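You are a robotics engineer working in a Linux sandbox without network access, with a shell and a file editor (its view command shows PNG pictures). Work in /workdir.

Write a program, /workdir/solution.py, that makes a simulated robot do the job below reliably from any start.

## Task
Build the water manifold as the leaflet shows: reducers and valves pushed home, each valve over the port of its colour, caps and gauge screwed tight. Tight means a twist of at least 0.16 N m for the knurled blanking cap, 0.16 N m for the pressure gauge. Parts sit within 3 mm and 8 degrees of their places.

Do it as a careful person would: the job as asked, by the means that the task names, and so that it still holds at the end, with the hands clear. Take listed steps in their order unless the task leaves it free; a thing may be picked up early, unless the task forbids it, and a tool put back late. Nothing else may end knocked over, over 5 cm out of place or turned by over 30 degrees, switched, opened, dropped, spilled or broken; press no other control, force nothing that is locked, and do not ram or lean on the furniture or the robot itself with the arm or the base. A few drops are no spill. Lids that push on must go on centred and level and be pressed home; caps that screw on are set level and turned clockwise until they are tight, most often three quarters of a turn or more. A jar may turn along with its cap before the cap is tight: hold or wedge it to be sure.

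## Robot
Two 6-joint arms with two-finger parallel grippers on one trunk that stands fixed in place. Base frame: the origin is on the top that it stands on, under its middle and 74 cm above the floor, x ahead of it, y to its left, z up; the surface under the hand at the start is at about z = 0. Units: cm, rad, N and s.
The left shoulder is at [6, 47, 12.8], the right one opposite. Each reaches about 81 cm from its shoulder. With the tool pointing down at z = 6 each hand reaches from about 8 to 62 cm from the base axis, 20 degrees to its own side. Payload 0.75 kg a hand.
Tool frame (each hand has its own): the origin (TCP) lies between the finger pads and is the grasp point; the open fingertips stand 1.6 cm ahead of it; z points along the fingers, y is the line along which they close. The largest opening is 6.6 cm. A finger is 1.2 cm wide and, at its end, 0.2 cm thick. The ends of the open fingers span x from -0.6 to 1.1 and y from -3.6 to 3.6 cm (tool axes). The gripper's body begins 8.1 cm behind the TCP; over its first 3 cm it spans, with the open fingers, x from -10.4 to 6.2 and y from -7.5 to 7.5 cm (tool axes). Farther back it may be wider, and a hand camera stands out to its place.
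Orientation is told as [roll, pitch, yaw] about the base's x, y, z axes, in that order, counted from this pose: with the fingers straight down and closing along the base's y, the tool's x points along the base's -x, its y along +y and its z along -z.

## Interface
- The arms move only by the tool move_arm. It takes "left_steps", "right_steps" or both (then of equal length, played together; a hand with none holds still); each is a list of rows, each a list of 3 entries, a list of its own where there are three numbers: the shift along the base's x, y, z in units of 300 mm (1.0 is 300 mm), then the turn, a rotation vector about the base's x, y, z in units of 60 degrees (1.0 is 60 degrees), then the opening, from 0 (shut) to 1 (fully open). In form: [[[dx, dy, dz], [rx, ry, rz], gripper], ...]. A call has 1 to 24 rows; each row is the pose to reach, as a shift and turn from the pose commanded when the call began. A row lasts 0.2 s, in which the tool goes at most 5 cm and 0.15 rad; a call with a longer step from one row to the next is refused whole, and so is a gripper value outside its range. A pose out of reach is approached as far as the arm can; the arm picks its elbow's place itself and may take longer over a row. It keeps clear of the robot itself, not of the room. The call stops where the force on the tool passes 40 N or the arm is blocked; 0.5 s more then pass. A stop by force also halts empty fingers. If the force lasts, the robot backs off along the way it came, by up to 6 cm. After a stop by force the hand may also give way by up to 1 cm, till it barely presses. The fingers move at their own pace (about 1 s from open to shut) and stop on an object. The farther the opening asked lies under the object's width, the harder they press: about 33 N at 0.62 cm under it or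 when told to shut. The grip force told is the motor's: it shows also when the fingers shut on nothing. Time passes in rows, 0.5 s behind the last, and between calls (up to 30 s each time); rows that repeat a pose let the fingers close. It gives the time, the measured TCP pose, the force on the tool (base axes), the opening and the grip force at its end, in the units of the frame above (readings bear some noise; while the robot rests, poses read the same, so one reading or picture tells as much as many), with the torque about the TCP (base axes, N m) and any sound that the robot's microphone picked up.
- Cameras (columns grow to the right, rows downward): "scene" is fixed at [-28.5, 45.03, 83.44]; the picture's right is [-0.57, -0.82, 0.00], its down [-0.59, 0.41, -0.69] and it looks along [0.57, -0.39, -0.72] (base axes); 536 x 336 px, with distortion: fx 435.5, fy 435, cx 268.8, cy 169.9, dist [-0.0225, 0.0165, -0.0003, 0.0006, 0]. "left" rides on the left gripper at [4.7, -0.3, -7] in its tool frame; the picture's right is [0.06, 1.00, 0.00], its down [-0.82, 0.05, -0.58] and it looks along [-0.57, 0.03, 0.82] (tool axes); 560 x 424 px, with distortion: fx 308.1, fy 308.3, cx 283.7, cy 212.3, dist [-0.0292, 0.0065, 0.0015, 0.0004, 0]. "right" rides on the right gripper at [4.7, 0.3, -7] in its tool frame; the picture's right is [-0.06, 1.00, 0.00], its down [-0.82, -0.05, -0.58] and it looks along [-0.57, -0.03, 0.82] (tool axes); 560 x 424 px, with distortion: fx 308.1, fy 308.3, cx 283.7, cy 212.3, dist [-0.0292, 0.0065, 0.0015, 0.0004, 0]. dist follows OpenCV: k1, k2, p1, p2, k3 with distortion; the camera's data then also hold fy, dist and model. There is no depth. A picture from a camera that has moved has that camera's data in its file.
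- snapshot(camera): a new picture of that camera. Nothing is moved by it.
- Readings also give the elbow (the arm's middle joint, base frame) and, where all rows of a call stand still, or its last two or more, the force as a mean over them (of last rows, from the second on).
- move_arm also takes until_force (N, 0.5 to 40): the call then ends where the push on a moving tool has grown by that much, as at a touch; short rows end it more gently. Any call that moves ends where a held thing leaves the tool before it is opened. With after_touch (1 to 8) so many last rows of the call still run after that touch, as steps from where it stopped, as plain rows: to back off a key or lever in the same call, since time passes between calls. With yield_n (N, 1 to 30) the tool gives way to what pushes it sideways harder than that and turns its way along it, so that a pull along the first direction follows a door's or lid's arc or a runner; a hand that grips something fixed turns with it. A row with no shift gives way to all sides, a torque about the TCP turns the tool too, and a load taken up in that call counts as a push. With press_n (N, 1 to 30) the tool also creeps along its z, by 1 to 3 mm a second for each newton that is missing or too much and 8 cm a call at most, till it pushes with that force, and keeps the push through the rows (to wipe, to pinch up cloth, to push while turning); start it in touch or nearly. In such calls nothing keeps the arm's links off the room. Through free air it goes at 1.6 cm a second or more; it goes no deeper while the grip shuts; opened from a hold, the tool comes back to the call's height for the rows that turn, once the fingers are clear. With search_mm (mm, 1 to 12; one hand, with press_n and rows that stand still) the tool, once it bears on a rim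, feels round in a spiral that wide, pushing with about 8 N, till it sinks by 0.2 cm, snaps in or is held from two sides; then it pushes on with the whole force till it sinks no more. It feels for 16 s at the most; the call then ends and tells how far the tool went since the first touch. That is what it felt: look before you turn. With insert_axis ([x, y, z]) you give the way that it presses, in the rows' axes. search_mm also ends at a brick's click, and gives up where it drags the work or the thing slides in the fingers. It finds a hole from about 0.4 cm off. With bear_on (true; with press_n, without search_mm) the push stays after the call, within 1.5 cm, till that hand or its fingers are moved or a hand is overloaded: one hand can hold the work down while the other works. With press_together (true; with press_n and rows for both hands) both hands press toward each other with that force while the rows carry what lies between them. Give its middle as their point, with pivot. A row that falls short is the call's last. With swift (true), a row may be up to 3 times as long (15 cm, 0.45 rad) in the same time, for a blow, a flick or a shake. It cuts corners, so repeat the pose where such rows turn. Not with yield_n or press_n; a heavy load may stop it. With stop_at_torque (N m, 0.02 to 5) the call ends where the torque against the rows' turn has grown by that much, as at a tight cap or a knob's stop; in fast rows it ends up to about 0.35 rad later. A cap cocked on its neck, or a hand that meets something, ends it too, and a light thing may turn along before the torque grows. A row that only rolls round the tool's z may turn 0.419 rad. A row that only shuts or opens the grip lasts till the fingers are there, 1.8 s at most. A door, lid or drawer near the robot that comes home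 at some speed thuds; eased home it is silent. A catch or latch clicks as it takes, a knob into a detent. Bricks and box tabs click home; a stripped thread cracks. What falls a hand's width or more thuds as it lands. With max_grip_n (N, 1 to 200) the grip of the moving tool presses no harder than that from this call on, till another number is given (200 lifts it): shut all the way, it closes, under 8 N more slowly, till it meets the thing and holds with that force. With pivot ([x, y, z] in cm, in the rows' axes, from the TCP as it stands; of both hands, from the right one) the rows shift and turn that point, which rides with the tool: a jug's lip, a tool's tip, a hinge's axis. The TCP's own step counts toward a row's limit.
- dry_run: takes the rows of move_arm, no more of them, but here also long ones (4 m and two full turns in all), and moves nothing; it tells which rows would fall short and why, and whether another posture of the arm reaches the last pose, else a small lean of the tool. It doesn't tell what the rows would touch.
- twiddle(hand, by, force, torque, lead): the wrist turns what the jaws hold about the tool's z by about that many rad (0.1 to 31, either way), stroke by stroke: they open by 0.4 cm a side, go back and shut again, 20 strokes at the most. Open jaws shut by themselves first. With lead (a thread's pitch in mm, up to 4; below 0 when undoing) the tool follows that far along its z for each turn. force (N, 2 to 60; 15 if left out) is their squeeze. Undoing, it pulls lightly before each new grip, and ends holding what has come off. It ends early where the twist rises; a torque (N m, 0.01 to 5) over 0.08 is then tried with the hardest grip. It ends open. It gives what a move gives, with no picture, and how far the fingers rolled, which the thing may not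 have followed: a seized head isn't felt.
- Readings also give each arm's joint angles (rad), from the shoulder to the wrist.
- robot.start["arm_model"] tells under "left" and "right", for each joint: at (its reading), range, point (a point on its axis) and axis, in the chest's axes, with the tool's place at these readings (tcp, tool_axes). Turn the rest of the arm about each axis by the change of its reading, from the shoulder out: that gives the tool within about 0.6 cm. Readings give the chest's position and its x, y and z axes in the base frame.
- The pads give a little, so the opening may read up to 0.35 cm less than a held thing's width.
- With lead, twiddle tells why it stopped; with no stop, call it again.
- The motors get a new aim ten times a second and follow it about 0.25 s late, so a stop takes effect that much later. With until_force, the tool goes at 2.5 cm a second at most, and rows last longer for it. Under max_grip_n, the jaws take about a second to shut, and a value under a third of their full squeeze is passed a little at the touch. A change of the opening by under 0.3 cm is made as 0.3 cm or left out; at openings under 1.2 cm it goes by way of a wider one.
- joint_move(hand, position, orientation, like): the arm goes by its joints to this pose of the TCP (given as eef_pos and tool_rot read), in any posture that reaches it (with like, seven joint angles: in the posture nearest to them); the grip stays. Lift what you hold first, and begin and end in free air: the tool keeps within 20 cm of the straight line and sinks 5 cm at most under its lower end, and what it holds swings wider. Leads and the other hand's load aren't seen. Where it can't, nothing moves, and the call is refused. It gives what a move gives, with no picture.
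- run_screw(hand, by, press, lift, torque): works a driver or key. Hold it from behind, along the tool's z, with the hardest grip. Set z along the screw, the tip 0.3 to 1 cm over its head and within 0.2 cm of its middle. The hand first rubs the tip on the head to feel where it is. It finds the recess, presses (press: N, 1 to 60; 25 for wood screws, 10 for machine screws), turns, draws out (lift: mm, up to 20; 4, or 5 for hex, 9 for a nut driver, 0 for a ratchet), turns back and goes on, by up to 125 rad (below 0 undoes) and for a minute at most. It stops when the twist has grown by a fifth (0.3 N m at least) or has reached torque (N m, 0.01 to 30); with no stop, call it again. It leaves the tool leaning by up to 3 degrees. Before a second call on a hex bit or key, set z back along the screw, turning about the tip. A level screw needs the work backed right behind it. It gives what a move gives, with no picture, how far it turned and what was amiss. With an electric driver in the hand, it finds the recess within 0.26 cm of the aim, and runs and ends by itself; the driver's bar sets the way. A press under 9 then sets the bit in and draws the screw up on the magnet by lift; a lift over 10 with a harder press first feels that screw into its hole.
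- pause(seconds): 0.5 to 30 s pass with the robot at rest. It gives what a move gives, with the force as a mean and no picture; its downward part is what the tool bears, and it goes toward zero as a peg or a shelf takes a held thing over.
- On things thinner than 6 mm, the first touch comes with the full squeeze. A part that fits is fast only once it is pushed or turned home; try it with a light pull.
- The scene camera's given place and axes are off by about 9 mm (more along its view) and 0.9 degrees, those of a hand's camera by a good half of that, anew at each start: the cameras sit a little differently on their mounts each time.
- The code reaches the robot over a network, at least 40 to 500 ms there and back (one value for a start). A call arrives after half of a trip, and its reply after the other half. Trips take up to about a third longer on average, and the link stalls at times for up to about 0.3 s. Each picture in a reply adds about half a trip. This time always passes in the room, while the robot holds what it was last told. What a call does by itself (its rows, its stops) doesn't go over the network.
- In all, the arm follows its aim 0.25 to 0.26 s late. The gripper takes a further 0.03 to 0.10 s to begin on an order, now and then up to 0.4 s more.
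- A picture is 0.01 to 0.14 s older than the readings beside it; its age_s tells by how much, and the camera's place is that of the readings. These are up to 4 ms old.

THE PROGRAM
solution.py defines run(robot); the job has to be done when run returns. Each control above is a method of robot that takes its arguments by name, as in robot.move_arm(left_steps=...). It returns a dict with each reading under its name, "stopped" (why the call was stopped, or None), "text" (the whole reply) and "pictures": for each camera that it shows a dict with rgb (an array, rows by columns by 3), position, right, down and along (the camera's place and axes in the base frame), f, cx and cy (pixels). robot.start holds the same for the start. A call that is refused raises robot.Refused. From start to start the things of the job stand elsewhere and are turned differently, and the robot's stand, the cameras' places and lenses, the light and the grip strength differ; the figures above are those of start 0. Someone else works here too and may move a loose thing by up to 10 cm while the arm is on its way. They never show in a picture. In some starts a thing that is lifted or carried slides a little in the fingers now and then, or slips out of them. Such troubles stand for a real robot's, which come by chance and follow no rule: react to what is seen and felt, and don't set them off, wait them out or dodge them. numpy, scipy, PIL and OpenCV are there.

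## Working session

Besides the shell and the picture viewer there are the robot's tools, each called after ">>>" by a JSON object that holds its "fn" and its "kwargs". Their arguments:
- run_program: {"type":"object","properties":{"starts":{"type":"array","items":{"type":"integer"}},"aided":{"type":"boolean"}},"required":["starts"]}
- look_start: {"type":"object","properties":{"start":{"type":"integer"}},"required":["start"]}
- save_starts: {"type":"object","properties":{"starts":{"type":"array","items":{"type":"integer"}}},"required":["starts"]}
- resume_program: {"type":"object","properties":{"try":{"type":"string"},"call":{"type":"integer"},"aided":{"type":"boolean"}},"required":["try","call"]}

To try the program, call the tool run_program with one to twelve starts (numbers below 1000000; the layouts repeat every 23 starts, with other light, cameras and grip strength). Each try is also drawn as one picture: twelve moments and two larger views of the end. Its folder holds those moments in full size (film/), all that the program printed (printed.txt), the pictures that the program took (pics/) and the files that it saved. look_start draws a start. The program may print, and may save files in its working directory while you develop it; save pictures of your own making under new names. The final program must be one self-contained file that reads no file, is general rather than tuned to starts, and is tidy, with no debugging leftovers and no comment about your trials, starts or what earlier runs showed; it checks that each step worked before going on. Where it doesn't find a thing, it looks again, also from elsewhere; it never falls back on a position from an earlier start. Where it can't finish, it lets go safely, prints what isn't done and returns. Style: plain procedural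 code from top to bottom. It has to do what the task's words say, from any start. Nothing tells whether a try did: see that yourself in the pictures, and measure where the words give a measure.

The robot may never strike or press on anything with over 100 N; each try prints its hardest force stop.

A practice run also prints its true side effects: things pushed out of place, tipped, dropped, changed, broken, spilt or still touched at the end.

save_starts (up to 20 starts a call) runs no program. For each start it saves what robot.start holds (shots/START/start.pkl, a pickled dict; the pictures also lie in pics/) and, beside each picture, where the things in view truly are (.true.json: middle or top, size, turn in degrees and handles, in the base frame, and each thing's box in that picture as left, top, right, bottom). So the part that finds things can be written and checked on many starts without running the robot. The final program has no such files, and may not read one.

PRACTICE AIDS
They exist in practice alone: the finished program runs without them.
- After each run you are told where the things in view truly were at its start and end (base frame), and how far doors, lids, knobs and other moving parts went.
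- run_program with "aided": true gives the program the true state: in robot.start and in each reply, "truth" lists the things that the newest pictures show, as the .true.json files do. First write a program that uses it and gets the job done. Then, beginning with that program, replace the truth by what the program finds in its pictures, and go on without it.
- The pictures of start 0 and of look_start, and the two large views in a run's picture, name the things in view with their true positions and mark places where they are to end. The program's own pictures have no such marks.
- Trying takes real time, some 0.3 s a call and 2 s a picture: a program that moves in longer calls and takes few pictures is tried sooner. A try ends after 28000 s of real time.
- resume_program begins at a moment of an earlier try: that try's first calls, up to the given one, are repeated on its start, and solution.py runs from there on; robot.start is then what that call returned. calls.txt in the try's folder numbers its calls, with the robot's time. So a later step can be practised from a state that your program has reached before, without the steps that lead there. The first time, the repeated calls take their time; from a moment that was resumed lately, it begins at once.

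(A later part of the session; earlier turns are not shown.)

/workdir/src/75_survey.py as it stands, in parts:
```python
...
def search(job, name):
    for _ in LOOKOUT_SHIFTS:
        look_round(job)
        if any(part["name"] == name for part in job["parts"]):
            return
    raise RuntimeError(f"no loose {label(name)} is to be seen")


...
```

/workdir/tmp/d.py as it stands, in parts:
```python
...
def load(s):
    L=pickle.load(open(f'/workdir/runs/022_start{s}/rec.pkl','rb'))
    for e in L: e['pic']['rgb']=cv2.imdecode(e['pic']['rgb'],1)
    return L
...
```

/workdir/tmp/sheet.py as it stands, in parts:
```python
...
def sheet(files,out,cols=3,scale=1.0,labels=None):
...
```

>>> {"fn": "run_program", "kwargs": {"starts": [143,144,145,146,147,148,149,150,151,152,153,154]}}

```text
start 143: the program ran to its end; ended at 2214 s after 1303 calls; force stops 0; side effects: none; picture: runs/056_start143/film.png
truly, at the start (base frame, cm): copper reducer middle [34.1, 43.2, 1.1], turned -24.0 degrees; blue valve middle [46.7, -9.4, 1.2], turned -71.0 degrees; knurled blanking cap middle [35.0, 35.3, 0.8], turned -81.0 degrees; copper reducer middle [5.3, 20.8, 1.1], turned 38.0 degrees; green valve middle [17.5, -28.5, 1.2], turned -24.0 degrees; knurled blanking cap middle [38.7, 26.2, 0.8], turned 135.0 degrees; copper reducer middle [55.9, 37.9, 1.1], turned 120.0 degrees; yellow valve middle [33.0, -20.0, 1.2], turned -104.0 degrees; knurled blanking cap middle [40.2, -30.0, 0.8], turned 74.0 degrees; copper reducer middle [47.4, 3.8, 1.1], turned -145.0 degrees; red valve middle [12.7, 1.3, 1.2], turned -96.0 degrees; knurled blanking cap middle [38.1, 11.8, 0.8], turned 1.0 degrees; pressure gauge middle [11.0, -12.8, 1.6], turned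 151.0 degrees; sink trap carton middle [68.0, -36.0, 5.0], turned -97.0 degrees
truly, at the end (base frame, cm): copper reducer middle [28.0, 16.0, 8.7], turned -103.0 degrees; blue valve middle [27.4, 23.0, 13.2], turned -89.0 degrees; knurled blanking cap middle [28.1, 23.0, 15.6], turned 35.0 degrees; copper reducer middle [28.0, 23.0, 8.7], turned -56.0 degrees; green valve middle [27.3, 16.0, 13.2], turned -91.0 degrees; knurled blanking cap middle [28.0, 9.0, 15.6], turned -50.0 degrees; copper reducer middle [28.0, 9.0, 8.7], turned -79.0 degrees; yellow valve middle [27.3, 9.0, 13.2], turned -91.0 degrees; knurled blanking cap middle [28.0, 2.0, 15.6], turned -113.0 degrees; copper reducer middle [28.0, 2.0, 8.7], turned -101.0 degrees; red valve middle [27.3, 2.0, 13.2], turned -91.0 degrees; knurled blanking cap middle [28.0, 16.0, 15.6], turned -149.0 degrees; pressure gauge middle [28.0, -5.0, 6.6], turned -44.0 degrees
mishap: the left arm was stopped: stopped in row 6 (left hand): the held thing left the tool; the commanded pose is now the measured one
the manifold is built

start 144: the program ran to its end; ended at 2622 s after 1323 calls; force stops 0; side effects: none; picture: runs/056_start144/film.png
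truly, at the start (base frame, cm): copper reducer middle [27.6, 27.8, 1.1], turned -102.0 degrees; knurled blanking cap middle [23.0, 35.1, 0.8], turned 102.0 degrees; copper reducer middle [18.6, 14.9, 1.1], turned 126.0 degrees; green valve middle [43.7, 2.9, 1.2], turned 40.0 degrees; knurled blanking cap middle [43.6, 23.5, 0.8], turned -36.0 degrees; copper reducer middle [17.4, 8.4, 1.1], turned -167.0 degrees; yellow valve middle [35.6, -27.5, 1.2], turned -137.0 degrees; knurled blanking cap middle [34.9, -2.7, 0.8], turned 178.0 degrees; copper reducer middle [45.8, 18.8, 1.1], turned 0.0 degrees; red valve middle [12.9, -30.1, 1.2], turned -69.0 degrees; knurled blanking cap middle [57.5, -30.9, 0.8], turned 62.0 degrees; pressure gauge middle [39.2, 12.4, 1.6], turned 52.0 degrees; sink trap carton middle [68.0, -46.0, 5.0], turned -97.0 degrees
truly, at the end (base frame, cm): copper reducer middle [28.0, 6.0, 8.7], turned -100.0 degrees; blue valve middle [27.3, 13.0, 13.2], turned -89.0 degrees; knurled blanking cap middle [28.0, 13.0, 15.6], turned -140.0 degrees; copper reducer middle [28.0, -1.0, 8.7], turned -79.0 degrees; green valve middle [27.3, 6.0, 13.2], turned -89.0 degrees; knurled blanking cap middle [28.0, 6.0, 15.6], turned 114.0 degrees; copper reducer middle [28.0, 13.0, 8.7], turned -94.0 degrees; yellow valve middle [27.4, -1.0, 13.2], turned -91.0 degrees; knurled blanking cap middle [28.0, -8.0, 15.6], turned 15.0 degrees; copper reducer middle [28.0, -8.0, 8.7], turned -124.0 degrees; red valve middle [27.3, -8.0, 13.2], turned -93.0 degrees; knurled blanking cap middle [28.1, -1.1, 15.6], turned -80.0 degrees; pressure gauge middle [28.0, -15.0, 6.6], turned -73.0 degrees
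the manifold is built

start 145: the program ran to its end; ended at 2515 s after 1120 calls; force stops 0; side effects: none; picture: runs/056_start145/film.png
truly, at the start (base frame, cm): copper reducer middle [31.6, 42.8, 1.1], turned -99.0 degrees; blue valve middle [47.9, -14.7, 1.2], turned 63.0 degrees; knurled blanking cap middle [12.4, 23.9, 0.8], turned -72.0 degrees; copper reducer middle [46.3, 23.6, 1.1], turned 80.0 degrees; green valve middle [17.1, -21.4, 1.2], turned 147.0 degrees; knurled blanking cap middle [33.0, 26.5, 0.8], turned 141.0 degrees; copper reducer middle [12.1, -0.7, 1.1], turned 82.0 degrees; yellow valve middle [42.5, -37.7, 1.2], turned -58.0 degrees; knurled blanking cap middle [30.7, -27.7, 0.8], turned 164.0 degrees; copper reducer middle [10.0, 9.6, 1.1], turned -108.0 degrees; red valve middle [7.5, -23.2, 1.2], turned -67.0 degrees; knurled blanking cap middle [23.5, -30.0, 0.8], turned 7.0 degrees; pressure gauge middle [42.6, 2.5, 1.6], turned 5.0 degrees; sink trap carton middle [68.0, -46.0, 5.0], turned -97.0 degrees; leaflet middle [63.4, 6.9, 13.3], turned -87.0 degrees
truly, at the end (base frame, cm): copper reducer middle [28.0, 6.0, 8.7], turned -84.0 degrees; blue valve middle [27.3, 13.0, 13.2], turned -90.0 degrees; knurled blanking cap middle [28.0, 6.0, 15.6], turned 159.0 degrees; copper reducer middle [28.0, -8.0, 8.7], turned -83.0 degrees; green valve middle [27.3, 6.0, 13.2], turned -91.0 degrees; knurled blanking cap middle [28.0, 13.0, 15.6], turned -103.0 degrees; copper reducer middle [28.0, 13.0, 8.7], turned -99.0 degrees; yellow valve middle [27.3, -0.9, 13.2], turned -94.0 degrees; knurled blanking cap middle [28.0, -8.0, 15.6], turned 53.0 degrees; copper reducer middle [28.0, -1.0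, 8.7], turned -147.0 degrees; red valve middle [27.3, -8.0, 13.2], turned -92.0 degrees; knurled blanking cap middle [28.0, -1.0, 15.6], turned -147.0 degrees; pressure gauge middle [28.0, -15.0, 6.6], turned 143.0 degrees
mishap: the reducer doesn't go onto its place
the manifold is built

start 146: the program ran to its end; ended at 4496 s after 2330 calls; force stops 0; side effects: none; picture: runs/056_start146/film.png
truly, at the start (base frame, cm): copper reducer middle [6.6, 11.4, 1.1], turned -144.0 degrees; blue valve middle [40.4, 1.2, 1.2], turned -68.0 degrees; knurled blanking cap middle [35.6, 41.6, 0.8], turned -159.0 degrees; copper reducer middle [42.4, 39.4, 1.1], turned -51.0 degrees; green valve middle [11.3, -6.8, 1.2], turned -119.0 degrees; knurled blanking cap middle [30.1, 35.5, 0.8], turned -22.0 degrees; copper reducer middle [39.1, 48.2, 1.1], turned -8.0 degrees; yellow valve middle [38.4, -11.3, 1.2], turned 101.0 degrees; knurled blanking cap middle [20.6, -15.7, 0.8], turned -116.0 degrees; copper reducer middle [39.2, 19.7, 1.1], turned -27.0 degrees; red valve middle [17.9, 4.3, 1.2], turned 42.0 degrees; knurled blanking cap middle [21.9, -35.6, 0.8], turned 90.0 degrees; pressure gauge middle [46.9, -7.3, 1.6], turned -55.0 degrees; sink trap carton middle [68.0, -36.0, 5.0], turned -97.0 degrees
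truly, at the end (base frame, cm): copper reducer middle [28.0, 23.0, 8.7], turned -57.0 degrees; blue valve middle [27.3, 23.0, 13.2], turned -91.0 degrees; knurled blanking cap middle [27.9, 15.9, 15.6], turned 20.0 degrees; copper reducer middle [28.0, 16.0, 8.7], turned -82.0 degrees; green valve middle [27.3, 16.0, 13.2], turned -90.0 degrees; knurled blanking cap middle [28.0, 23.0, 15.6], turned 47.0 degrees; copper reducer middle [28.0, 9.0, 8.7], turned -74.0 degrees; yellow valve middle [27.3, 9.0, 13.2], turned -89.0 degrees; knurled blanking cap middle [27.9, 8.9, 15.6], turned 60.0 degrees; copper reducer middle [28.0, 2.0, 8.7], turned -81.0 degrees; red valve middle [27.3, 2.1, 13.2], turned -97.0 degrees; knurled blanking cap middle [10.7, 16.2, 1.6], turned -48.0 degrees; pressure gauge middle [28.0, -5.0, 6.6], turned 136.0 degrees
mishap: the left arm was stopped: stopped in row 6 (left hand): the held thing left the tool; the commanded pose is now the measured one
mishap: the cap couldn't be picked up
mishap: the cap couldn't be picked up
mishap: the cap couldn't be picked up
mishap: the cap couldn't be picked up
mishap: the cap couldn't be picked up
mishap: the cap couldn't be picked up
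giving up: too many mishaps in one step
not done: cap (red)

start 147: the program ran to its end; ended at 2136 s after 1075 calls; force stops 0; side effects: none; picture: runs/056_start147/film.png
truly, at the start (base frame, cm): copper reducer middle [15.8, 10.4, 1.1], turned -179.0 degrees; blue valve middle [45.5, -23.8, 1.2], turned -70.0 degrees; knurled blanking cap middle [26.3, 42.2, 0.8], turned 95.0 degrees; copper reducer middle [7.3, 22.3, 1.1], turned -92.0 degrees; green valve middle [46.3, -7.5, 1.2], turned 8.0 degrees; knurled blanking cap middle [39.9, 6.3, 0.8], turned -129.0 degrees; copper reducer middle [40.3, 21.2, 1.1], turned -56.0 degrees; yellow valve middle [48.9, -15.4, 1.2], turned 102.0 degrees; knurled blanking cap middle [25.9, -27.1, 0.8], turned 103.0 degrees; copper reducer middle [46.5, 31.6, 1.1], turned 134.0 degrees; red valve middle [36.9, -8.8, 1.2], turned -61.0 degrees; knurled blanking cap middle [10.6, -24.3, 0.8], turned -47.0 degrees; pressure gauge middle [5.2, -12.5, 1.6], turned -46.0 degrees; sink trap carton middle [68.0, -46.0, 5.0], turned -97.0 degrees; leaflet middle [64.8, -11.6, 13.3], turned -91.0 degrees
truly, at the end (base frame, cm): copper reducer middle [28.0, 13.0, 8.7], turned -78.0 degrees; blue valve middle [27.3, 13.0, 13.2], turned -92.0 degrees; knurled blanking cap middle [27.9, 13.0, 15.6], turned -179.0 degrees; copper reducer middle [28.0, -8.0, 8.7], turned -77.0 degrees; green valve middle [27.3, 6.0, 13.2], turned -91.0 degrees; knurled blanking cap middle [27.9, 6.0, 15.6], turned 87.0 degrees; copper reducer middle [28.0, 6.0, 8.7], turned -80.0 degrees; yellow valve middle [27.4, -0.9, 13.2], turned -94.0 degrees; knurled blanking cap middle [28.1, -1.0, 15.6], turned -51.0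 degrees; copper reducer middle [28.0, -1.0, 8.7], turned -131.0 degrees; red valve middle [27.3, -8.0, 13.2], turned -92.0 degrees; knurled blanking cap middle [28.0, -8.0, 15.6], turned 157.0 degrees; pressure gauge middle [28.0, -15.0, 6.6], turned 107.0 degrees
the manifold is built

start 148: the program ran to its end; ended at 2052 s after 1171 calls; force stops 0; side effects: none; picture: runs/056_start148/film.png
truly, at the start (base frame, cm): copper reducer middle [30.7, 48.0, 1.1], turned 130.0 degrees; blue valve middle [45.0, -3.0, 1.2], turned 157.0 degrees; knurled blanking cap middle [43.5, 27.9, 0.8], turned -72.0 degrees; copper reducer middle [25.1, 30.3, 1.1], turned 84.0 degrees; green valve middle [17.3, -17.6, 1.3], turned -1.0 degrees; knurled blanking cap middle [35.7, 20.2, 0.8], turned -68.0 degrees; copper reducer middle [10.4, 32.7, 1.1], turned -135.0 degrees; yellow valve middle [27.7, -24.0, 1.2], turned 64.0 degrees; knurled blanking cap middle [35.9, -13.3, 0.8], turned 168.0 degrees; copper reducer middle [32.6, 31.5, 1.1], turned -25.0 degrees; red valve middle [2.3, -17.0, 1.2], turned 138.0 degrees; knurled blanking cap middle [36.3, -24.0, 0.8], turned -150.0 degrees; pressure gauge middle [30.6, -3.4, 1.6], turned -160.0 degrees; sink trap carton middle [63.0, -41.0, 5.0], turned -97.0 degrees
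truly, at the end (base frame, cm): copper reducer middle [23.0, 11.0, 8.7], turned -57.0 degrees; blue valve middle [22.4, 18.0, 13.2], turned -91.0 degrees; knurled blanking cap middle [23.0, 10.9, 15.6], turned 118.0 degrees; copper reducer middle [23.0, -3.0, 8.7], turned -78.0 degrees; green valve middle [22.3, 11.0, 13.2], turned -89.0 degrees; knurled blanking cap middle [23.1, 18.0, 15.6], turned 5.0 degrees; copper reducer middle [23.0, 18.0, 8.7], turned -102.0 degrees; yellow valve middle [22.3, 4.0, 13.2], turned -90.0 degrees; knurled blanking cap middle [23.0, -3.0, 15.6], turned 15.0 degrees; copper reducer middle [23.0, 4.0, 8.7], turned -93.0 degrees; red valve middle [22.3, -3.0, 13.2], turned -93.0 degrees; knurled blanking cap middle [23.0, 4.0, 15.6], turned -32.0 degrees; pressure gauge middle [23.0, -10.0, 6.6], turned 51.0 degrees
the manifold is built

start 149: the program ran to its end; ended at 2225 s after 1098 calls; force stops 0; side effects: none; picture: runs/056_start149/film.png
truly, at the start (base frame, cm): copper reducer middle [35.4, -4.2, 1.1], turned 135.0 degrees; blue valve middle [31.3, -24.2, 1.2], turned -140.0 degrees; knurled blanking cap middle [21.6, 22.7, 0.8], turned 161.0 degrees; copper reducer middle [3.0, 13.1, 1.1], turned 127.0 degrees; green valve middle [7.7, -10.7, 1.2], turned 165.0 degrees; knurled blanking cap middle [10.7, 6.3, 0.8], turned 122.0 degrees; copper reducer middle [35.1, 20.1, 1.1], turned 74.0 degrees; yellow valve middle [38.5, -44.4, 1.2], turned 42.0 degrees; knurled blanking cap middle [28.7, -36.3, 0.8], turned -26.0 degrees; copper reducer middle [29.0, 23.4, 1.1], turned 111.0 degrees; red valve middle [3.6, -22.3, 1.2], turned -57.0 degrees; knurled blanking cap middle [20.8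, -31.5, 0.8], turned -70.0 degrees; pressure gauge middle [11.0, -1.8, 1.6], turned 64.0 degrees; leaflet middle [55.8, -14.4, 13.3], turned -84.0 degrees
truly, at the end (base frame, cm): copper reducer middle [23.0, 8.0, 8.7], turned -80.0 degrees; blue valve middle [22.3, 8.0, 13.2], turned -92.0 degrees; knurled blanking cap middle [23.0, 8.0, 15.6], turned -78.0 degrees; copper reducer middle [23.0, 1.0, 8.7], turned -84.0 degrees; green valve middle [22.3, 1.0, 13.2], turned -92.0 degrees; knurled blanking cap middle [23.0, -6.0, 15.6], turned -10.0 degrees; copper reducer middle [23.0, -13.0, 8.7], turned -90.0 degrees; yellow valve middle [22.3, -6.0, 13.2], turned -89.0 degrees; knurled blanking cap middle [23.0, 1.0, 15.6], turned -159.0 degrees; copper reducer middle [23.0, -6.0, 8.7], turned -80.0 degrees; red valve middle [22.3, -13.0, 13.2], turned -89.0 degrees; knurled blanking cap middle [23.0, -13.0, 15.6], turned 169.0 degrees; pressure gauge middle [23.0, -20.0, 6.6], turned -109.0 degrees; leaflet middle [55.8, -14.4, 13.3], turned -84.0 degrees
mishap: the cap doesn't go onto its place
the manifold is built

start 150: the program ran to its end; ended at 2045 s after 1164 calls; force stops 0; side effects: none; picture: runs/056_start150/film.png
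truly, at the start (base frame, cm): copper reducer middle [43.1, 31.0, 1.1], turned 95.0 degrees; blue valve middle [39.4, -0.9, 1.2], turned -71.0 degrees; knurled blanking cap middle [44.2, 16.6, 0.8], turned 9.0 degrees; copper reducer middle [50.7, 23.8, 1.1], turned -90.0 degrees; green valve middle [49.3, -25.5, 1.2], turned 32.0 degrees; knurled blanking cap middle [6.2, 30.3, 0.8], turned -127.0 degrees; copper reducer middle [28.7, 31.2, 1.1], turned -97.0 degrees; yellow valve middle [29.9, -24.4, 1.2], turned -55.0 degrees; knurled blanking cap middle [49.7, -36.9, 0.8], turned 166.0 degrees; copper reducer middle [15.6, 24.1, 1.1], turned 138.0 degrees; red valve middle [38.2, -10.0, 1.2], turned 165.0 degrees; knurled blanking cap middle [21.4, -22.1, 0.8], turned 65.0 degrees; pressure gauge middle [39.1, -23.8, 1.6], turned -107.0 degrees; leaflet middle [65.6, -1.0, 13.3], turned -92.0 degrees
truly, at the end (base frame, cm): copper reducer middle [28.0, -3.0, 8.7], turned -88.0 degrees; blue valve middle [27.3, 18.0, 13.2], turned -90.0 degrees; knurled blanking cap middle [28.0, 11.0, 15.6], turned -146.0 degrees; copper reducer middle [28.0, 4.0, 8.7], turned -84.0 degrees; green valve middle [27.3, 11.0, 13.2], turned -92.0 degrees; knurled blanking cap middle [28.0, 18.0, 15.6], turned 26.0 degrees; copper reducer middle [28.0, 11.0, 8.7], turned -79.0 degrees; yellow valve middle [27.3, 4.0, 13.2], turned -91.0 degrees; knurled blanking cap middle [28.1, -3.0, 15.6], turned 37.0 degrees; red valve middle [27.4, -3.0, 13.2], turned -93.0 degrees; knurled blanking cap middle [28.0, 4.0, 15.6], turned -152.0 degrees; pressure gauge middle [28.0, -10.0, 6.6], turned 102.0 degrees
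the manifold is built

start 151: the program ran to its end; ended at 2029 s after 1150 calls; force stops 0; side effects: none; picture: runs/056_start151/film.png
truly, at the start (base frame, cm): copper reducer middle [34.6, 52.5, 1.1], turned -177.0 degrees; blue valve middle [44.1, -11.0, 1.2], turned -164.0 degrees; knurled blanking cap middle [46.3, 42.3, 0.8], turned 123.0 degrees; copper reducer middle [5.9, 31.0, 1.1], turned 103.0 degrees; green valve middle [14.1, -6.6, 1.2], turned 24.0 degrees; knurled blanking cap middle [45.8, 35.4, 0.8], turned 31.0 degrees; copper reducer middle [8.0, 14.2, 1.1], turned 140.0 degrees; yellow valve middle [40.7, 1.4, 1.2], turned 161.0 degrees; knurled blanking cap middle [37.6, 19.4, 0.8], turned -153.0 degrees; copper reducer middle [43.8, 52.8, 1.1], turned -92.0 degrees; red valve middle [50.4, -21.4, 1.2], turned 116.0 degrees; knurled blanking cap middle [35.4, -19.5, 0.8], turned 75.0 degrees; pressure gauge middle [5.2, -16.6, 1.6], turned 75.0 degrees; sink trap carton middle [68.0, -36.0, 5.0], turned -97.0 degrees; leaflet middle [63.5, 14.0, 13.3], turned -92.0 degrees
truly, at the end (base frame, cm): copper reducer middle [28.0, 9.0, 8.7], turned -102.0 degrees; blue valve middle [27.4, 23.0, 13.2], turned -91.0 degrees; knurled blanking cap middle [28.0, 9.0, 15.6], turned -75.0 degrees; copper reducer middle [28.0, 2.0, 8.7], turned -84.0 degrees; green valve middle [27.3, 16.0, 13.2], turned -90.0 degrees; knurled blanking cap middle [28.0, 16.0, 15.6], turned -153.0 degrees; yellow valve middle [27.3, 9.0, 13.2], turned -92.0 degrees; knurled blanking cap middle [28.1, 23.0, 15.6], turned 179.0 degrees; red valve middle [27.3, 2.0, 13.2], turned -90.0 degrees; knurled blanking cap middle [28.0,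 2.0, 15.6], turned -146.0 degrees; pressure gauge middle [28.0, -5.0, 6.6], turned -127.0 degrees
the manifold is built

start 152: the program ran to its end; ended at 2798 s after 1308 calls; force stops 0; side effects: none; picture: runs/056_start152/film.png
truly, at the start (base frame, cm): copper reducer middle [38.9, 9.2, 1.1], turned 28.0 degrees; blue valve middle [20.4, 8.0, 1.2], turned -36.0 degrees; knurled blanking cap middle [5.2, 20.8, 0.8], turned 9.0 degrees; copper reducer middle [48.9, 30.6, 1.1], turned -73.0 degrees; green valve middle [14.9, 0.1, 1.2], turned -79.0 degrees; knurled blanking cap middle [12.6, 19.5, 0.8], turned 110.0 degrees; copper reducer middle [35.7, 34.0, 1.1], turned -64.0 degrees; yellow valve middle [36.2, -26.0, 1.2], turned 89.0 degrees; knurled blanking cap middle [36.2, 0.7, 0.8], turned 170.0 degrees; copper reducer middle [22.2, 36.0, 1.1], turned -25.0 degrees; red valve middle [19.8, -13.0, 1.2], turned 141.0 degrees; knurled blanking cap middle [13.0, -15.9, 0.8], turned -58.0 degrees; pressure gauge middle [40.0, -14.7, 1.6], turned 162.0 degrees; sink trap carton middle [68.0, -36.0, 5.0], turned -97.0 degrees
truly, at the end (base frame, cm): copper reducer middle [28.0, 23.0, 8.7], turned -113.0 degrees; blue valve middle [27.4, 23.0, 13.2], turned -89.0 degrees; knurled blanking cap middle [28.0, 9.0, 15.6], turned -103.0 degrees; copper reducer middle [28.0, 16.0, 8.7], turned -101.0 degrees; green valve middle [27.3, 16.0, 13.2], turned -89.0 degrees; knurled blanking cap middle [28.0, 16.0, 15.6], turned -10.0 degrees; copper reducer middle [28.0, 9.0, 8.7], turned -101.0 degrees; yellow valve middle [27.3, 9.0, 13.2], turned -90.0 degrees; knurled blanking cap middle [28.1, 23.0, 15.6], turned -88.0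 degrees; copper reducer middle [28.0, 2.0, 8.7], turned 41.0 degrees; red valve middle [27.3, 2.0, 13.2], turned -89.0 degrees; knurled blanking cap middle [28.0, 2.0, 15.6], turned 82.0 degrees; pressure gauge middle [28.0, -5.0, 6.6], turned -8.0 degrees
the manifold is built

start 153: the program ran to its end; ended at 2820 s after 1445 calls; force stops 0; side effects: none; picture: runs/056_start153/film.png
truly, at the start (base frame, cm): copper reducer middle [9.0, 24.9, 1.1], turned 15.0 degrees; blue valve middle [14.9, -17.6, 1.2], turned -73.0 degrees; knurled blanking cap middle [29.5, 26.3, 0.8], turned 121.0 degrees; copper reducer middle [12.9, 33.8, 1.1], turned 14.0 degrees; green valve middle [5.8, -24.3, 1.2], turned -32.0 degrees; knurled blanking cap middle [22.2, 37.0, 0.8], turned 34.0 degrees; copper reducer middle [27.6, 3.1, 1.1], turned 126.0 degrees; yellow valve middle [36.4, 7.7, 1.2], turned 42.0 degrees; knurled blanking cap middle [38.2, -1.2, 0.8], turned -12.0 degrees; copper reducer middle [6.4, 12.8, 1.1], turned -132.0 degrees; red valve middle [26.0, -15.6, 1.2], turned -179.0 degrees; knurled blanking cap middle [28.8, -4.7, 0.8], turned -141.0 degrees; pressure gauge middle [36.1, 25.8, 1.6], turned 97.0 degrees; sink trap carton middle [58.0, -36.0, 5.0], turned -97.0 degrees
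truly, at the end (base frame, cm): copper reducer middle [18.0, 2.0, 8.7], turned -78.0 degrees; blue valve middle [17.3, 23.0, 13.2], turned -91.0 degrees; knurled blanking cap middle [18.0, 23.0, 15.6], turned 124.0 degrees; copper reducer middle [18.0, 16.0, 8.7], turned -155.0 degrees; green valve middle [17.3, 16.0, 13.2], turned -88.0 degrees; knurled blanking cap middle [18.0, 9.0, 15.6], turned -143.0 degrees; copper reducer middle [18.0, 23.0, 8.7], turned -102.0 degrees; yellow valve middle [17.3, 9.0, 13.2], turned -89.0 degrees; knurled blanking cap middle [18.0, 2.0, 15.6], turned -166.0 degrees; copper reducer middle [18.0, 9.0, 8.7], turned -101.0 degrees; red valve middle [17.3, 2.0, 13.2], turned -91.0 degrees; knurled blanking cap middle [18.0, 16.0, 15.6], turned -29.0 degrees; pressure gauge middle [18.0, -5.0, 6.6], turned -62.0 degrees; sink trap carton middle [58.0, -36.0, 5.0], turned -97.0 degrees
mishap: the right arm was stopped: stopped in row 5 (right hand): the held thing left the tool; the commanded pose is now the measured one
mishap: the right arm was stopped: stopped in row 5 (right hand): the held thing left the tool; the commanded pose is now the measured one
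the manifold is built

start 154: the program ran to its end; ended at 2148 s after 1153 calls; force stops 0; side effects: none; picture: runs/056_start154/film.png
truly, at the start (base frame, cm): copper reducer middle [21.7, 26.9, 1.1], turned 60.0 degrees; blue valve middle [37.3, -7.6, 1.2], turned 41.0 degrees; knurled blanking cap middle [34.7, 30.1, 0.8], turned 2.0 degrees; copper reducer middle [33.8, 44.2, 1.1], turned -7.0 degrees; green valve middle [43.1, -22.0, 1.2], turned 158.0 degrees; knurled blanking cap middle [36.5, 18.6, 0.8], turned -83.0 degrees; copper reducer middle [14.3, 6.4, 1.1], turned -110.0 degrees; yellow valve middle [22.8, -25.5, 1.2], turned 24.0 degrees; knurled blanking cap middle [17.3, -32.8, 0.8], turned -104.0 degrees; copper reducer middle [28.6, 38.0, 1.1], turned -160.0 degrees; red valve middle [-2.0, -11.8, 1.2], turned -20.0 degrees; knurled blanking cap middle [12.4, -9.7, 0.8], turned 85.0 degrees; pressure gauge middle [36.0, 0.2, 1.6], turned -100.0 degrees; sink trap carton middle [63.0, -41.0, 5.0], turned -97.0 degrees
truly, at the end (base frame, cm): copper reducer middle [23.0, 4.0, 8.7], turned -77.0 degrees; blue valve middle [22.3, 17.9, 13.2], turned -87.0 degrees; knurled blanking cap middle [23.0, 11.0, 15.6], turned -168.0 degrees; copper reducer middle [23.0, -3.0, 8.7], turned -79.0 degrees; green valve middle [22.3, 11.0, 13.2], turned -91.0 degrees; knurled blanking cap middle [23.0, 18.0, 15.6], turned -8.0 degrees; copper reducer middle [23.0, 18.0, 8.7], turned -81.0 degrees; yellow valve middle [22.3, 4.0, 13.2], turned -89.0 degrees; knurled blanking cap middle [23.0, -3.0, 15.6], turned 118.0 degrees; copper reducer middle [23.0, 11.0, 8.7], turned -144.0 degrees; red valve middle [22.3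, -3.0, 13.2], turned -93.0 degrees; knurled blanking cap middle [23.0, 3.9, 15.6], turned -157.0 degrees; pressure gauge middle [23.0, -10.0, 6.6], turned 91.0 degrees
the manifold is built
```

```bash
cd /workdir; cat tmp/sheet.py; python - <<'E'
import glob,json,re
T={int(l.split()[0]):l.split()[1] for l in open('runs/056_start146/calls.txt')}
snaps=[int(l.split()[0]) for l in open('runs/056_start146/calls.txt') if 'snapshot' in l]
fs=sorted([f for f in glob.glob('runs/056_start146/pics/*_*t.json')],key=lambda f:int(re.search(r'pics/(\d+)_',f).group(1)))
fs=[f for f in fs if not f.split('/')[-1].startswith('000')]
print(len(fs),len(snaps))
out=[]
for f,c in zip(fs,snaps):
    j=json.load(open(f))
    if 1500<float(T[c])<2500: out.append('%s c%d t%s %s'%(f.split('/')[-1][:-5],c,T[c],[round(v) for v in j['position']]))
print(' | '.join(out))
E
```

```text
import sys,cv2,numpy as np
def sheet(files,out,cols=3,scale=1.0,labels=None):
    ims=[]
    for i,f in enumerate(files):
        im=cv2.imread(f) if isinstance(f,str) else f
        if scale!=1: im=cv2.resize(im,None,fx=scale,fy=scale,interpolation=cv2.INTER_CUBIC if scale>1 else cv2.INTER_AREA)
        im=im.copy()
        l=labels[i] if labels else (f if isinstance(f,str) else str(i))
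        cv2.putText(im,str(l)[-40:],(4,14),0,0.45,(0,0,0),3);cv2.putText(im,str(l)[-40:],(4,14),0,0.45,(255,255,255),1)
        ims.append(im)
    h=max(i.shape[0] for i in ims);w=max(i.shape[1] for i in ims)
    rows=(len(ims)+cols-1)//cols
    S=np.zeros((rows*h,cols*w,3),np.uint8)
    for i,im in enumerate(ims):
        S[i//cols*h:i//cols*h+im.shape[0],i%cols*w:i%cols*w+im.shape[1]]=im
    cv2.imwrite(out,S)
if __name__=='__main__':
    sheet(sys.argv[4:],sys.argv[1],int(sys.argv[2]),float(sys.argv[3]))
661 661
859_left c799 t1556.6 [27, 16, 32] | 877_left c816 t1586.8 [27, 16, 32] | 881_right c820 t1597.0 [17, -35, 18] | 884_right c823 t1601.4 [17, -35, 12] | 889_right c828 t1608.9 [17, -35, 17] | 891_right c830 t1613.6 [11, -5, 18] | 901_left c840 t1635.7 [10, 1, 18] | 904_left c843 t1640.2 [10, 1, 12] | 913_left c851 t1650.9 [10, 0, 17] | 919_left c857 t1662.1 [25, 48, 38] | 921_left c859 t1665.2 [35, 34, 37] | 923_left c861 t1668.4 [21, 13, 37] | 925_left c863 t1672.0 [15, 24, 32] | 927_left c865 t1675.1 [23, 24, 42] | 929_left c867 t1679.4 [21, 12, 40] | 931_left c869 t1682.0 [19, 30, 40] | 936_right c874 t1692.8 [25, -48, 38] | 938_right c876 t1695.9 [35, -35, 37] | 940_right c878 t1699.1 [21, -13, 37] | 942_right c880 t1702.6 [15, -24, 32] | 944_right c882 t1705.7 [23, -24, 42] | 946_right c884 t1709.8 [21, -12, 40] | 948_right c886 t1712.4 [19, -30, 40] | 953_left c891 t1726.6 [6, 18, 18] | 958_right c895 t1735.3 [16, -18, 19] | 961_right c898 t1739.8 [16, -18, 12] | 966_right c903 t1747.4 [16, -18, 17] | 968_right c905 t1750.7 [11, -5, 18] | 977_left c914 t1771.2 [10, 0, 18] | 981_left c918 t1776.7 [10, 1, 12] | 988_left c925 t1786.6 [10, 0, 17] | 990_left c927 t1790.2 [22, 11, 30] | 1069_left c1004 t1950.1 [27, 9, 32] | 1082_left c1017 t1973.6 [27, 9, 32] |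 1086_left c1021 t1982.6 [32, 50, 36] | 1088_left c1023 t1985.8 [42, 36, 35] | 1090_left c1025 t1988.9 [28, 15, 35] | 1092_left c1027 t1992.5 [22, 26, 30] | 1094_left c1029 t1995.6 [30, 26, 40] | 1096_left c1031 t1999.8 [28, 14, 38] | 1098_left c1033 t2002.4 [26, 32, 38] | 1103_right c1038 t2013.6 [32, -50, 36] | 1105_right c1040 t2016.9 [42, -37, 35] | 1107_right c1042 t2020.1 [28, -15, 35] | 1109_right c1044 t2023.6 [22, -26, 30] | 1112_right c1046 t2026.8 [30, -27, 40] | 1114_right c1048 t2031.1 [28, -14, 38] | 1116_right c1050 t2033.7 [26, -33, 38] | 1121_left c1055 t2047.6 [7, 19, 19] | 1125_left c1059 t2054.6 [28, 44, 34] | 1127_left c1061 t2057.8 [38, 30, 33] | 1129_left c1063 t2060.9 [24, 9, 34] | 1131_left c1065 t2064.4 [18, 20, 28] | 1133_left c1067 t2067.6 [26, 20, 38] | 1135_left c1069 t2071.7 [24, 8, 36] | 1137_left c1071 t2074.3 [21, 26, 36] | 1142_right c1076 t2085.1 [28, -44, 34] | 1144_right c1078 t2088.2 [38, -31, 33] | 1146_right c1080 t2091.4 [24, -9, 33] | 1148_right c1082 t2094.9 [18, -20, 28] | 1150_right c1084 t2098.0 [26, -20, 38] | 1152_right c1086 t2102.2 [24, -8, 36] | 1154_right c1088 t2104.7 [22, -26, 36] | 1159_left c1093 t2118.7 [5, 15, 19] | 1163_left c1097 t2125.4 [25, 48, 38] | 1165_left c1099 t2128.7 [35, 34, 37] | 1168_left c1101 t2131.8 [21, 13, 37] | 1170_left c1103 t2135.4 [15, 24, 32] | 1172_left c1105 t2138.5 [22, 24, 42] | 1174_left c1107 t2142.6 [21, 12, 40] | 1176_left c1109 t2145.2 [19, 30, 40] | 1181_right c1114 t2155.8 [25, -48, 38] | 1183_right c1116 t2158.9 [35, -35, 37] | 1185_right c1118 t2162.0 [21, -13, 37] | 1187_right c1120 t2165.6 [15, -24, 32] | 1189_right c1122 t2168.8 [23, -24, 42] | 1191_right c1124 t2172.9 [21, -12, 40] | 1193_right c1126 t2175.4 [19, -30, 40] | 1198_left c1131 t2191.8 [12, 20, 19] | 1201_left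 c1134 t2196.5 [12, 20, 12] | 1207_left c1140 t2206.7 [14, 16, 19] | 1212_left c1145 t2219.1 [32, 50, 36] | 1214_left c1147 t2222.2 [42, 36, 35] | 1216_left c1149 t2225.4 [28, 15, 35] | 1218_left c1151 t2228.9 [22, 26, 30] | 1220_left c1153 t2232.0 [30, 26, 40] | 1222_left c1155 t2236.4 [28, 14, 38] | 1224_left c1157 t2238.9 [26, 32, 39] | 1230_right c1162 t2249.8 [32, -50, 36] | 1232_right c1164 t2253.0 [42, -37, 35] | 1234_right c1166 t2256.1 [28, -15, 35] | 1236_right c1168 t2259.7 [22, -26, 30] | 1238_right c1170 t2262.8 [30, -26, 40] | 1240_right c1172 t2266.9 [28, -14, 38] | 1242_right c1174 t2269.4 [26, -33, 39] | 1247_left c1179 t2282.7 [8, 11, 19] | 1251_left c1183 t2289.7 [28, 44, 34] | 1253_left c1185 t2292.8 [38, 30, 33] | 1255_left c1187 t2296.0 [24, 9, 33] | 1257_left c1189 t2299.5 [18, 20, 29] | 1259_left c1191 t2302.7 [25, 20, 38] | 1261_left c1193 t2306.8 [24, 8, 36] | 1263_left c1195 t2309.3 [22, 26, 37] | 1268_right c1200 t2320.1 [28, -44, 34] | 1270_right c1202 t2323.6 [38, -31, 33] | 1272_right c1204 t2326.7 [24, -9, 33] | 1274_right c1206 t2330.2 [18, -20, 28] | 1276_right c1208 t2333.4 [26, -20, 38] | 1278_right c1210 t2337.5 [24, -8, 36] | 1280_right c1212 t2340.0 [22, -26, 36] | 1286_left c1218 t2352.8 [25, 48, 38] | 1288_left c1220 t2355.9 [35, 34, 36] | 1290_left c1222 t2359.1 [21, 12, 37] | 1292_left c1224 t2362.6 [15, 24, 32] | 1295_left c1226 t2365.7 [23, 24, 42] | 1297_left c1228 t2370.0 [21, 12, 40] | 1299_left c1230 t2372.5 [19, 30, 40] | 1304_right c1235 t2383.3 [25, -48, 38] | 1306_right c1237 t2386.4 [35, -35, 36] | 1308_right c1239 t2389.6 [21, -13, 37] | 1310_right c1241 t2393.1 [15, -24, 32] | 1312_right c1243 t2396.2 [23, -25, 42] | 1314_right c1245 t2400.3 [21, -12, 40] | 1316_right c1247 t2402.8 [19, -30, 41] | 1322_left c1253 t2423.3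 [13, 12, 19] | 1327_left c1258 t2437.3 [32, 50, 36] | 1329_left c1260 t2440.4 [42, 37, 34] | 1331_left c1262 t2443.6 [28, 14, 35] | 1333_left c1264 t2447.1 [22, 26, 30] | 1335_left c1266 t2450.2 [30, 26, 40] | 1337_left c1268 t2454.3 [28, 14, 38] | 1339_left c1270 t2456.8 [26, 32, 38] | 1344_right c1275 t2467.8 [32, -50, 36] | 1346_right c1277 t2470.9 [42, -37, 35] | 1348_right c1279 t2474.0 [28, -15, 35] | 1350_right c1281 t2477.5 [22, -26, 30] | 1352_right c1283 t2480.6 [30, -27, 40] | 1354_right c1285 t2484.7 [28, -14, 38] | 1356_right c1287 t2487.3 [26, -33, 39]
```

View /workdir/runs/056_start146/film.png

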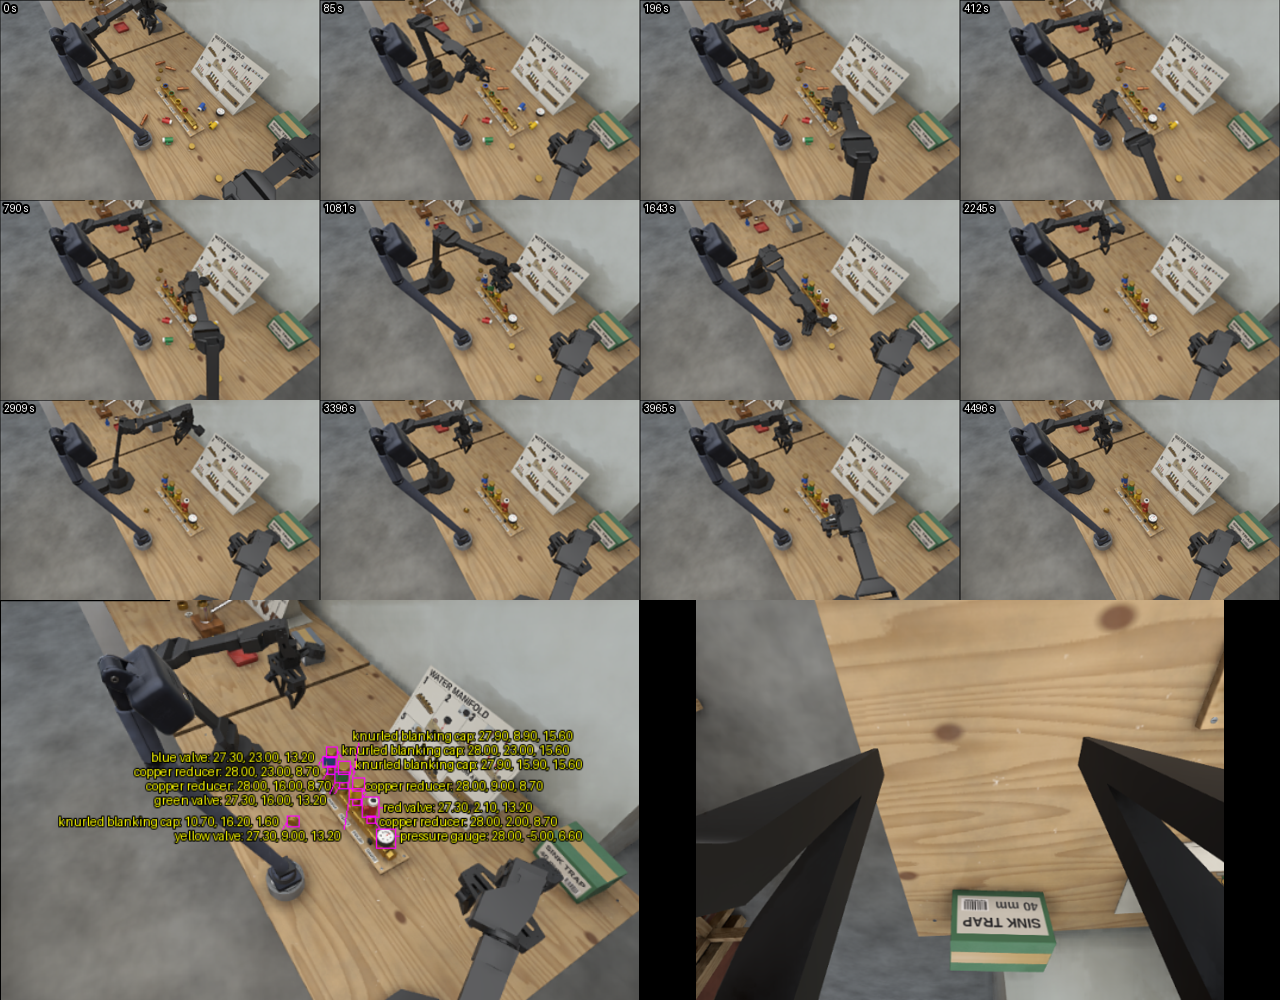

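```bash
cd /workdir; P=runs/056_start146/pics; python tmp/sheet.py tmp/s.png 3 0.8 $P/901_left.png $P/904_left.png $P/913_left.png $P/925_left.png $P/953_left.png $P/1121_left.png $P/1198_left.png $P/1201_left.png $P/1247_left.png; sed -n 838,858p runs/056_start146/calls.txt | paste -sd' '
```

```text
838 1631.1 s move_arm 839 1635.5 s move_arm 840 1635.7 s snapshot 841 1637.6 s move_arm 842 1640.0 s move_arm 843 1640.2 s snapshot 844 1642.3 s move_arm 845 1643.4 s move_arm 846 1644.5 s move_arm 847 1645.7 s move_arm 848 1646.8 s move_arm 849 1648.5 s move_arm 850 1650.7 s move_arm 851 1650.9 s snapshot 852 1653.7 s move_arm 853 1655.2 s move_arm 854 1658.6 s move_arm 855 1660.1 s move_arm 856 1661.9 s move_arm 857 1662.1 s snapshot 858 1665.0 s move_arm
```

View /workdir/tmp/s.png

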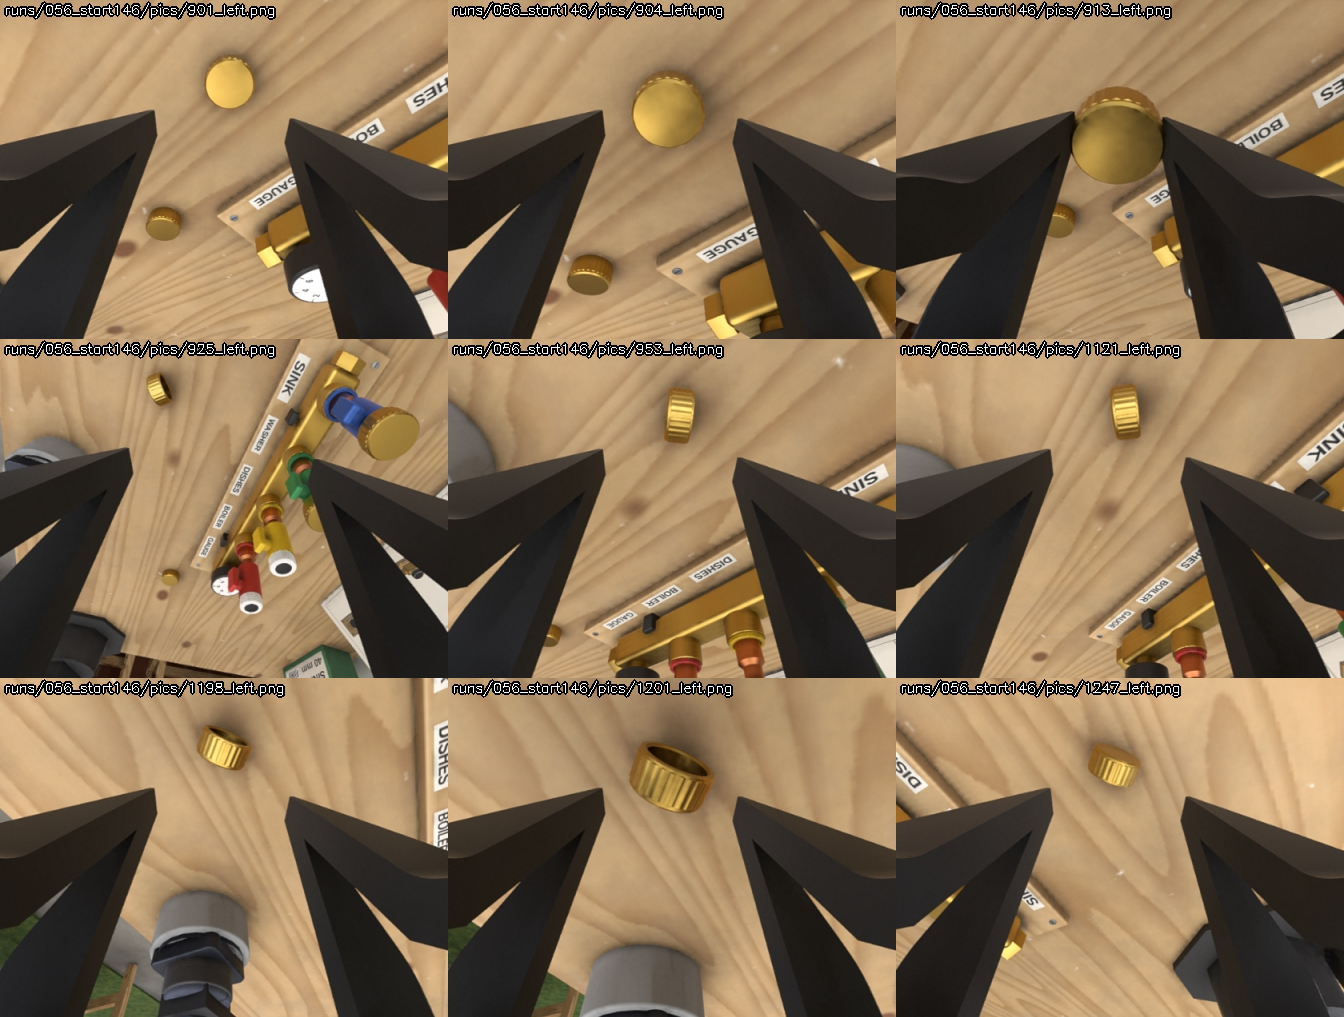

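```bash
cd /workdir; python - <<'E'
import cv2,sys,numpy as np
sys.path.insert(0,'tmp'); from sheet import sheet
P='runs/056_start146/pics/%d_left.png'
ims=[]
for n,(x,y),r in [(1201,(278,120),70),(1198,(278,85),50),(953,(290,95),50),(1247,(272,108),50),(904,(275,135),70),(901,(287,100),50)]:
    im=cv2.imread(P%n)[y-r:y+r,x-r:x+r]; ims.append(cv2.resize(im,(360,360),interpolation=cv2.INTER_CUBIC))
sheet(ims,'tmp/s.png',3)
E
grep -h -o '"name": "knurled[^}]*}' shots/0/pics/*.true.json | head -2
```

```text
"name": "knurled blanking cap", "centre": [21.3, -1.5, 0.8], "size": [3.2, 3.2, 1.6], "yaw": 160.0, "tilt": 0, "foot_top_z": [0.0, 1.6]}
"name": "knurled blanking cap", "centre": [21.5, 30.0, 0.8], "size": [3.2, 3.2, 1.6], "yaw": -108.0, "tilt": 0, "foot_top_z": [0.0, 1.6]}
```

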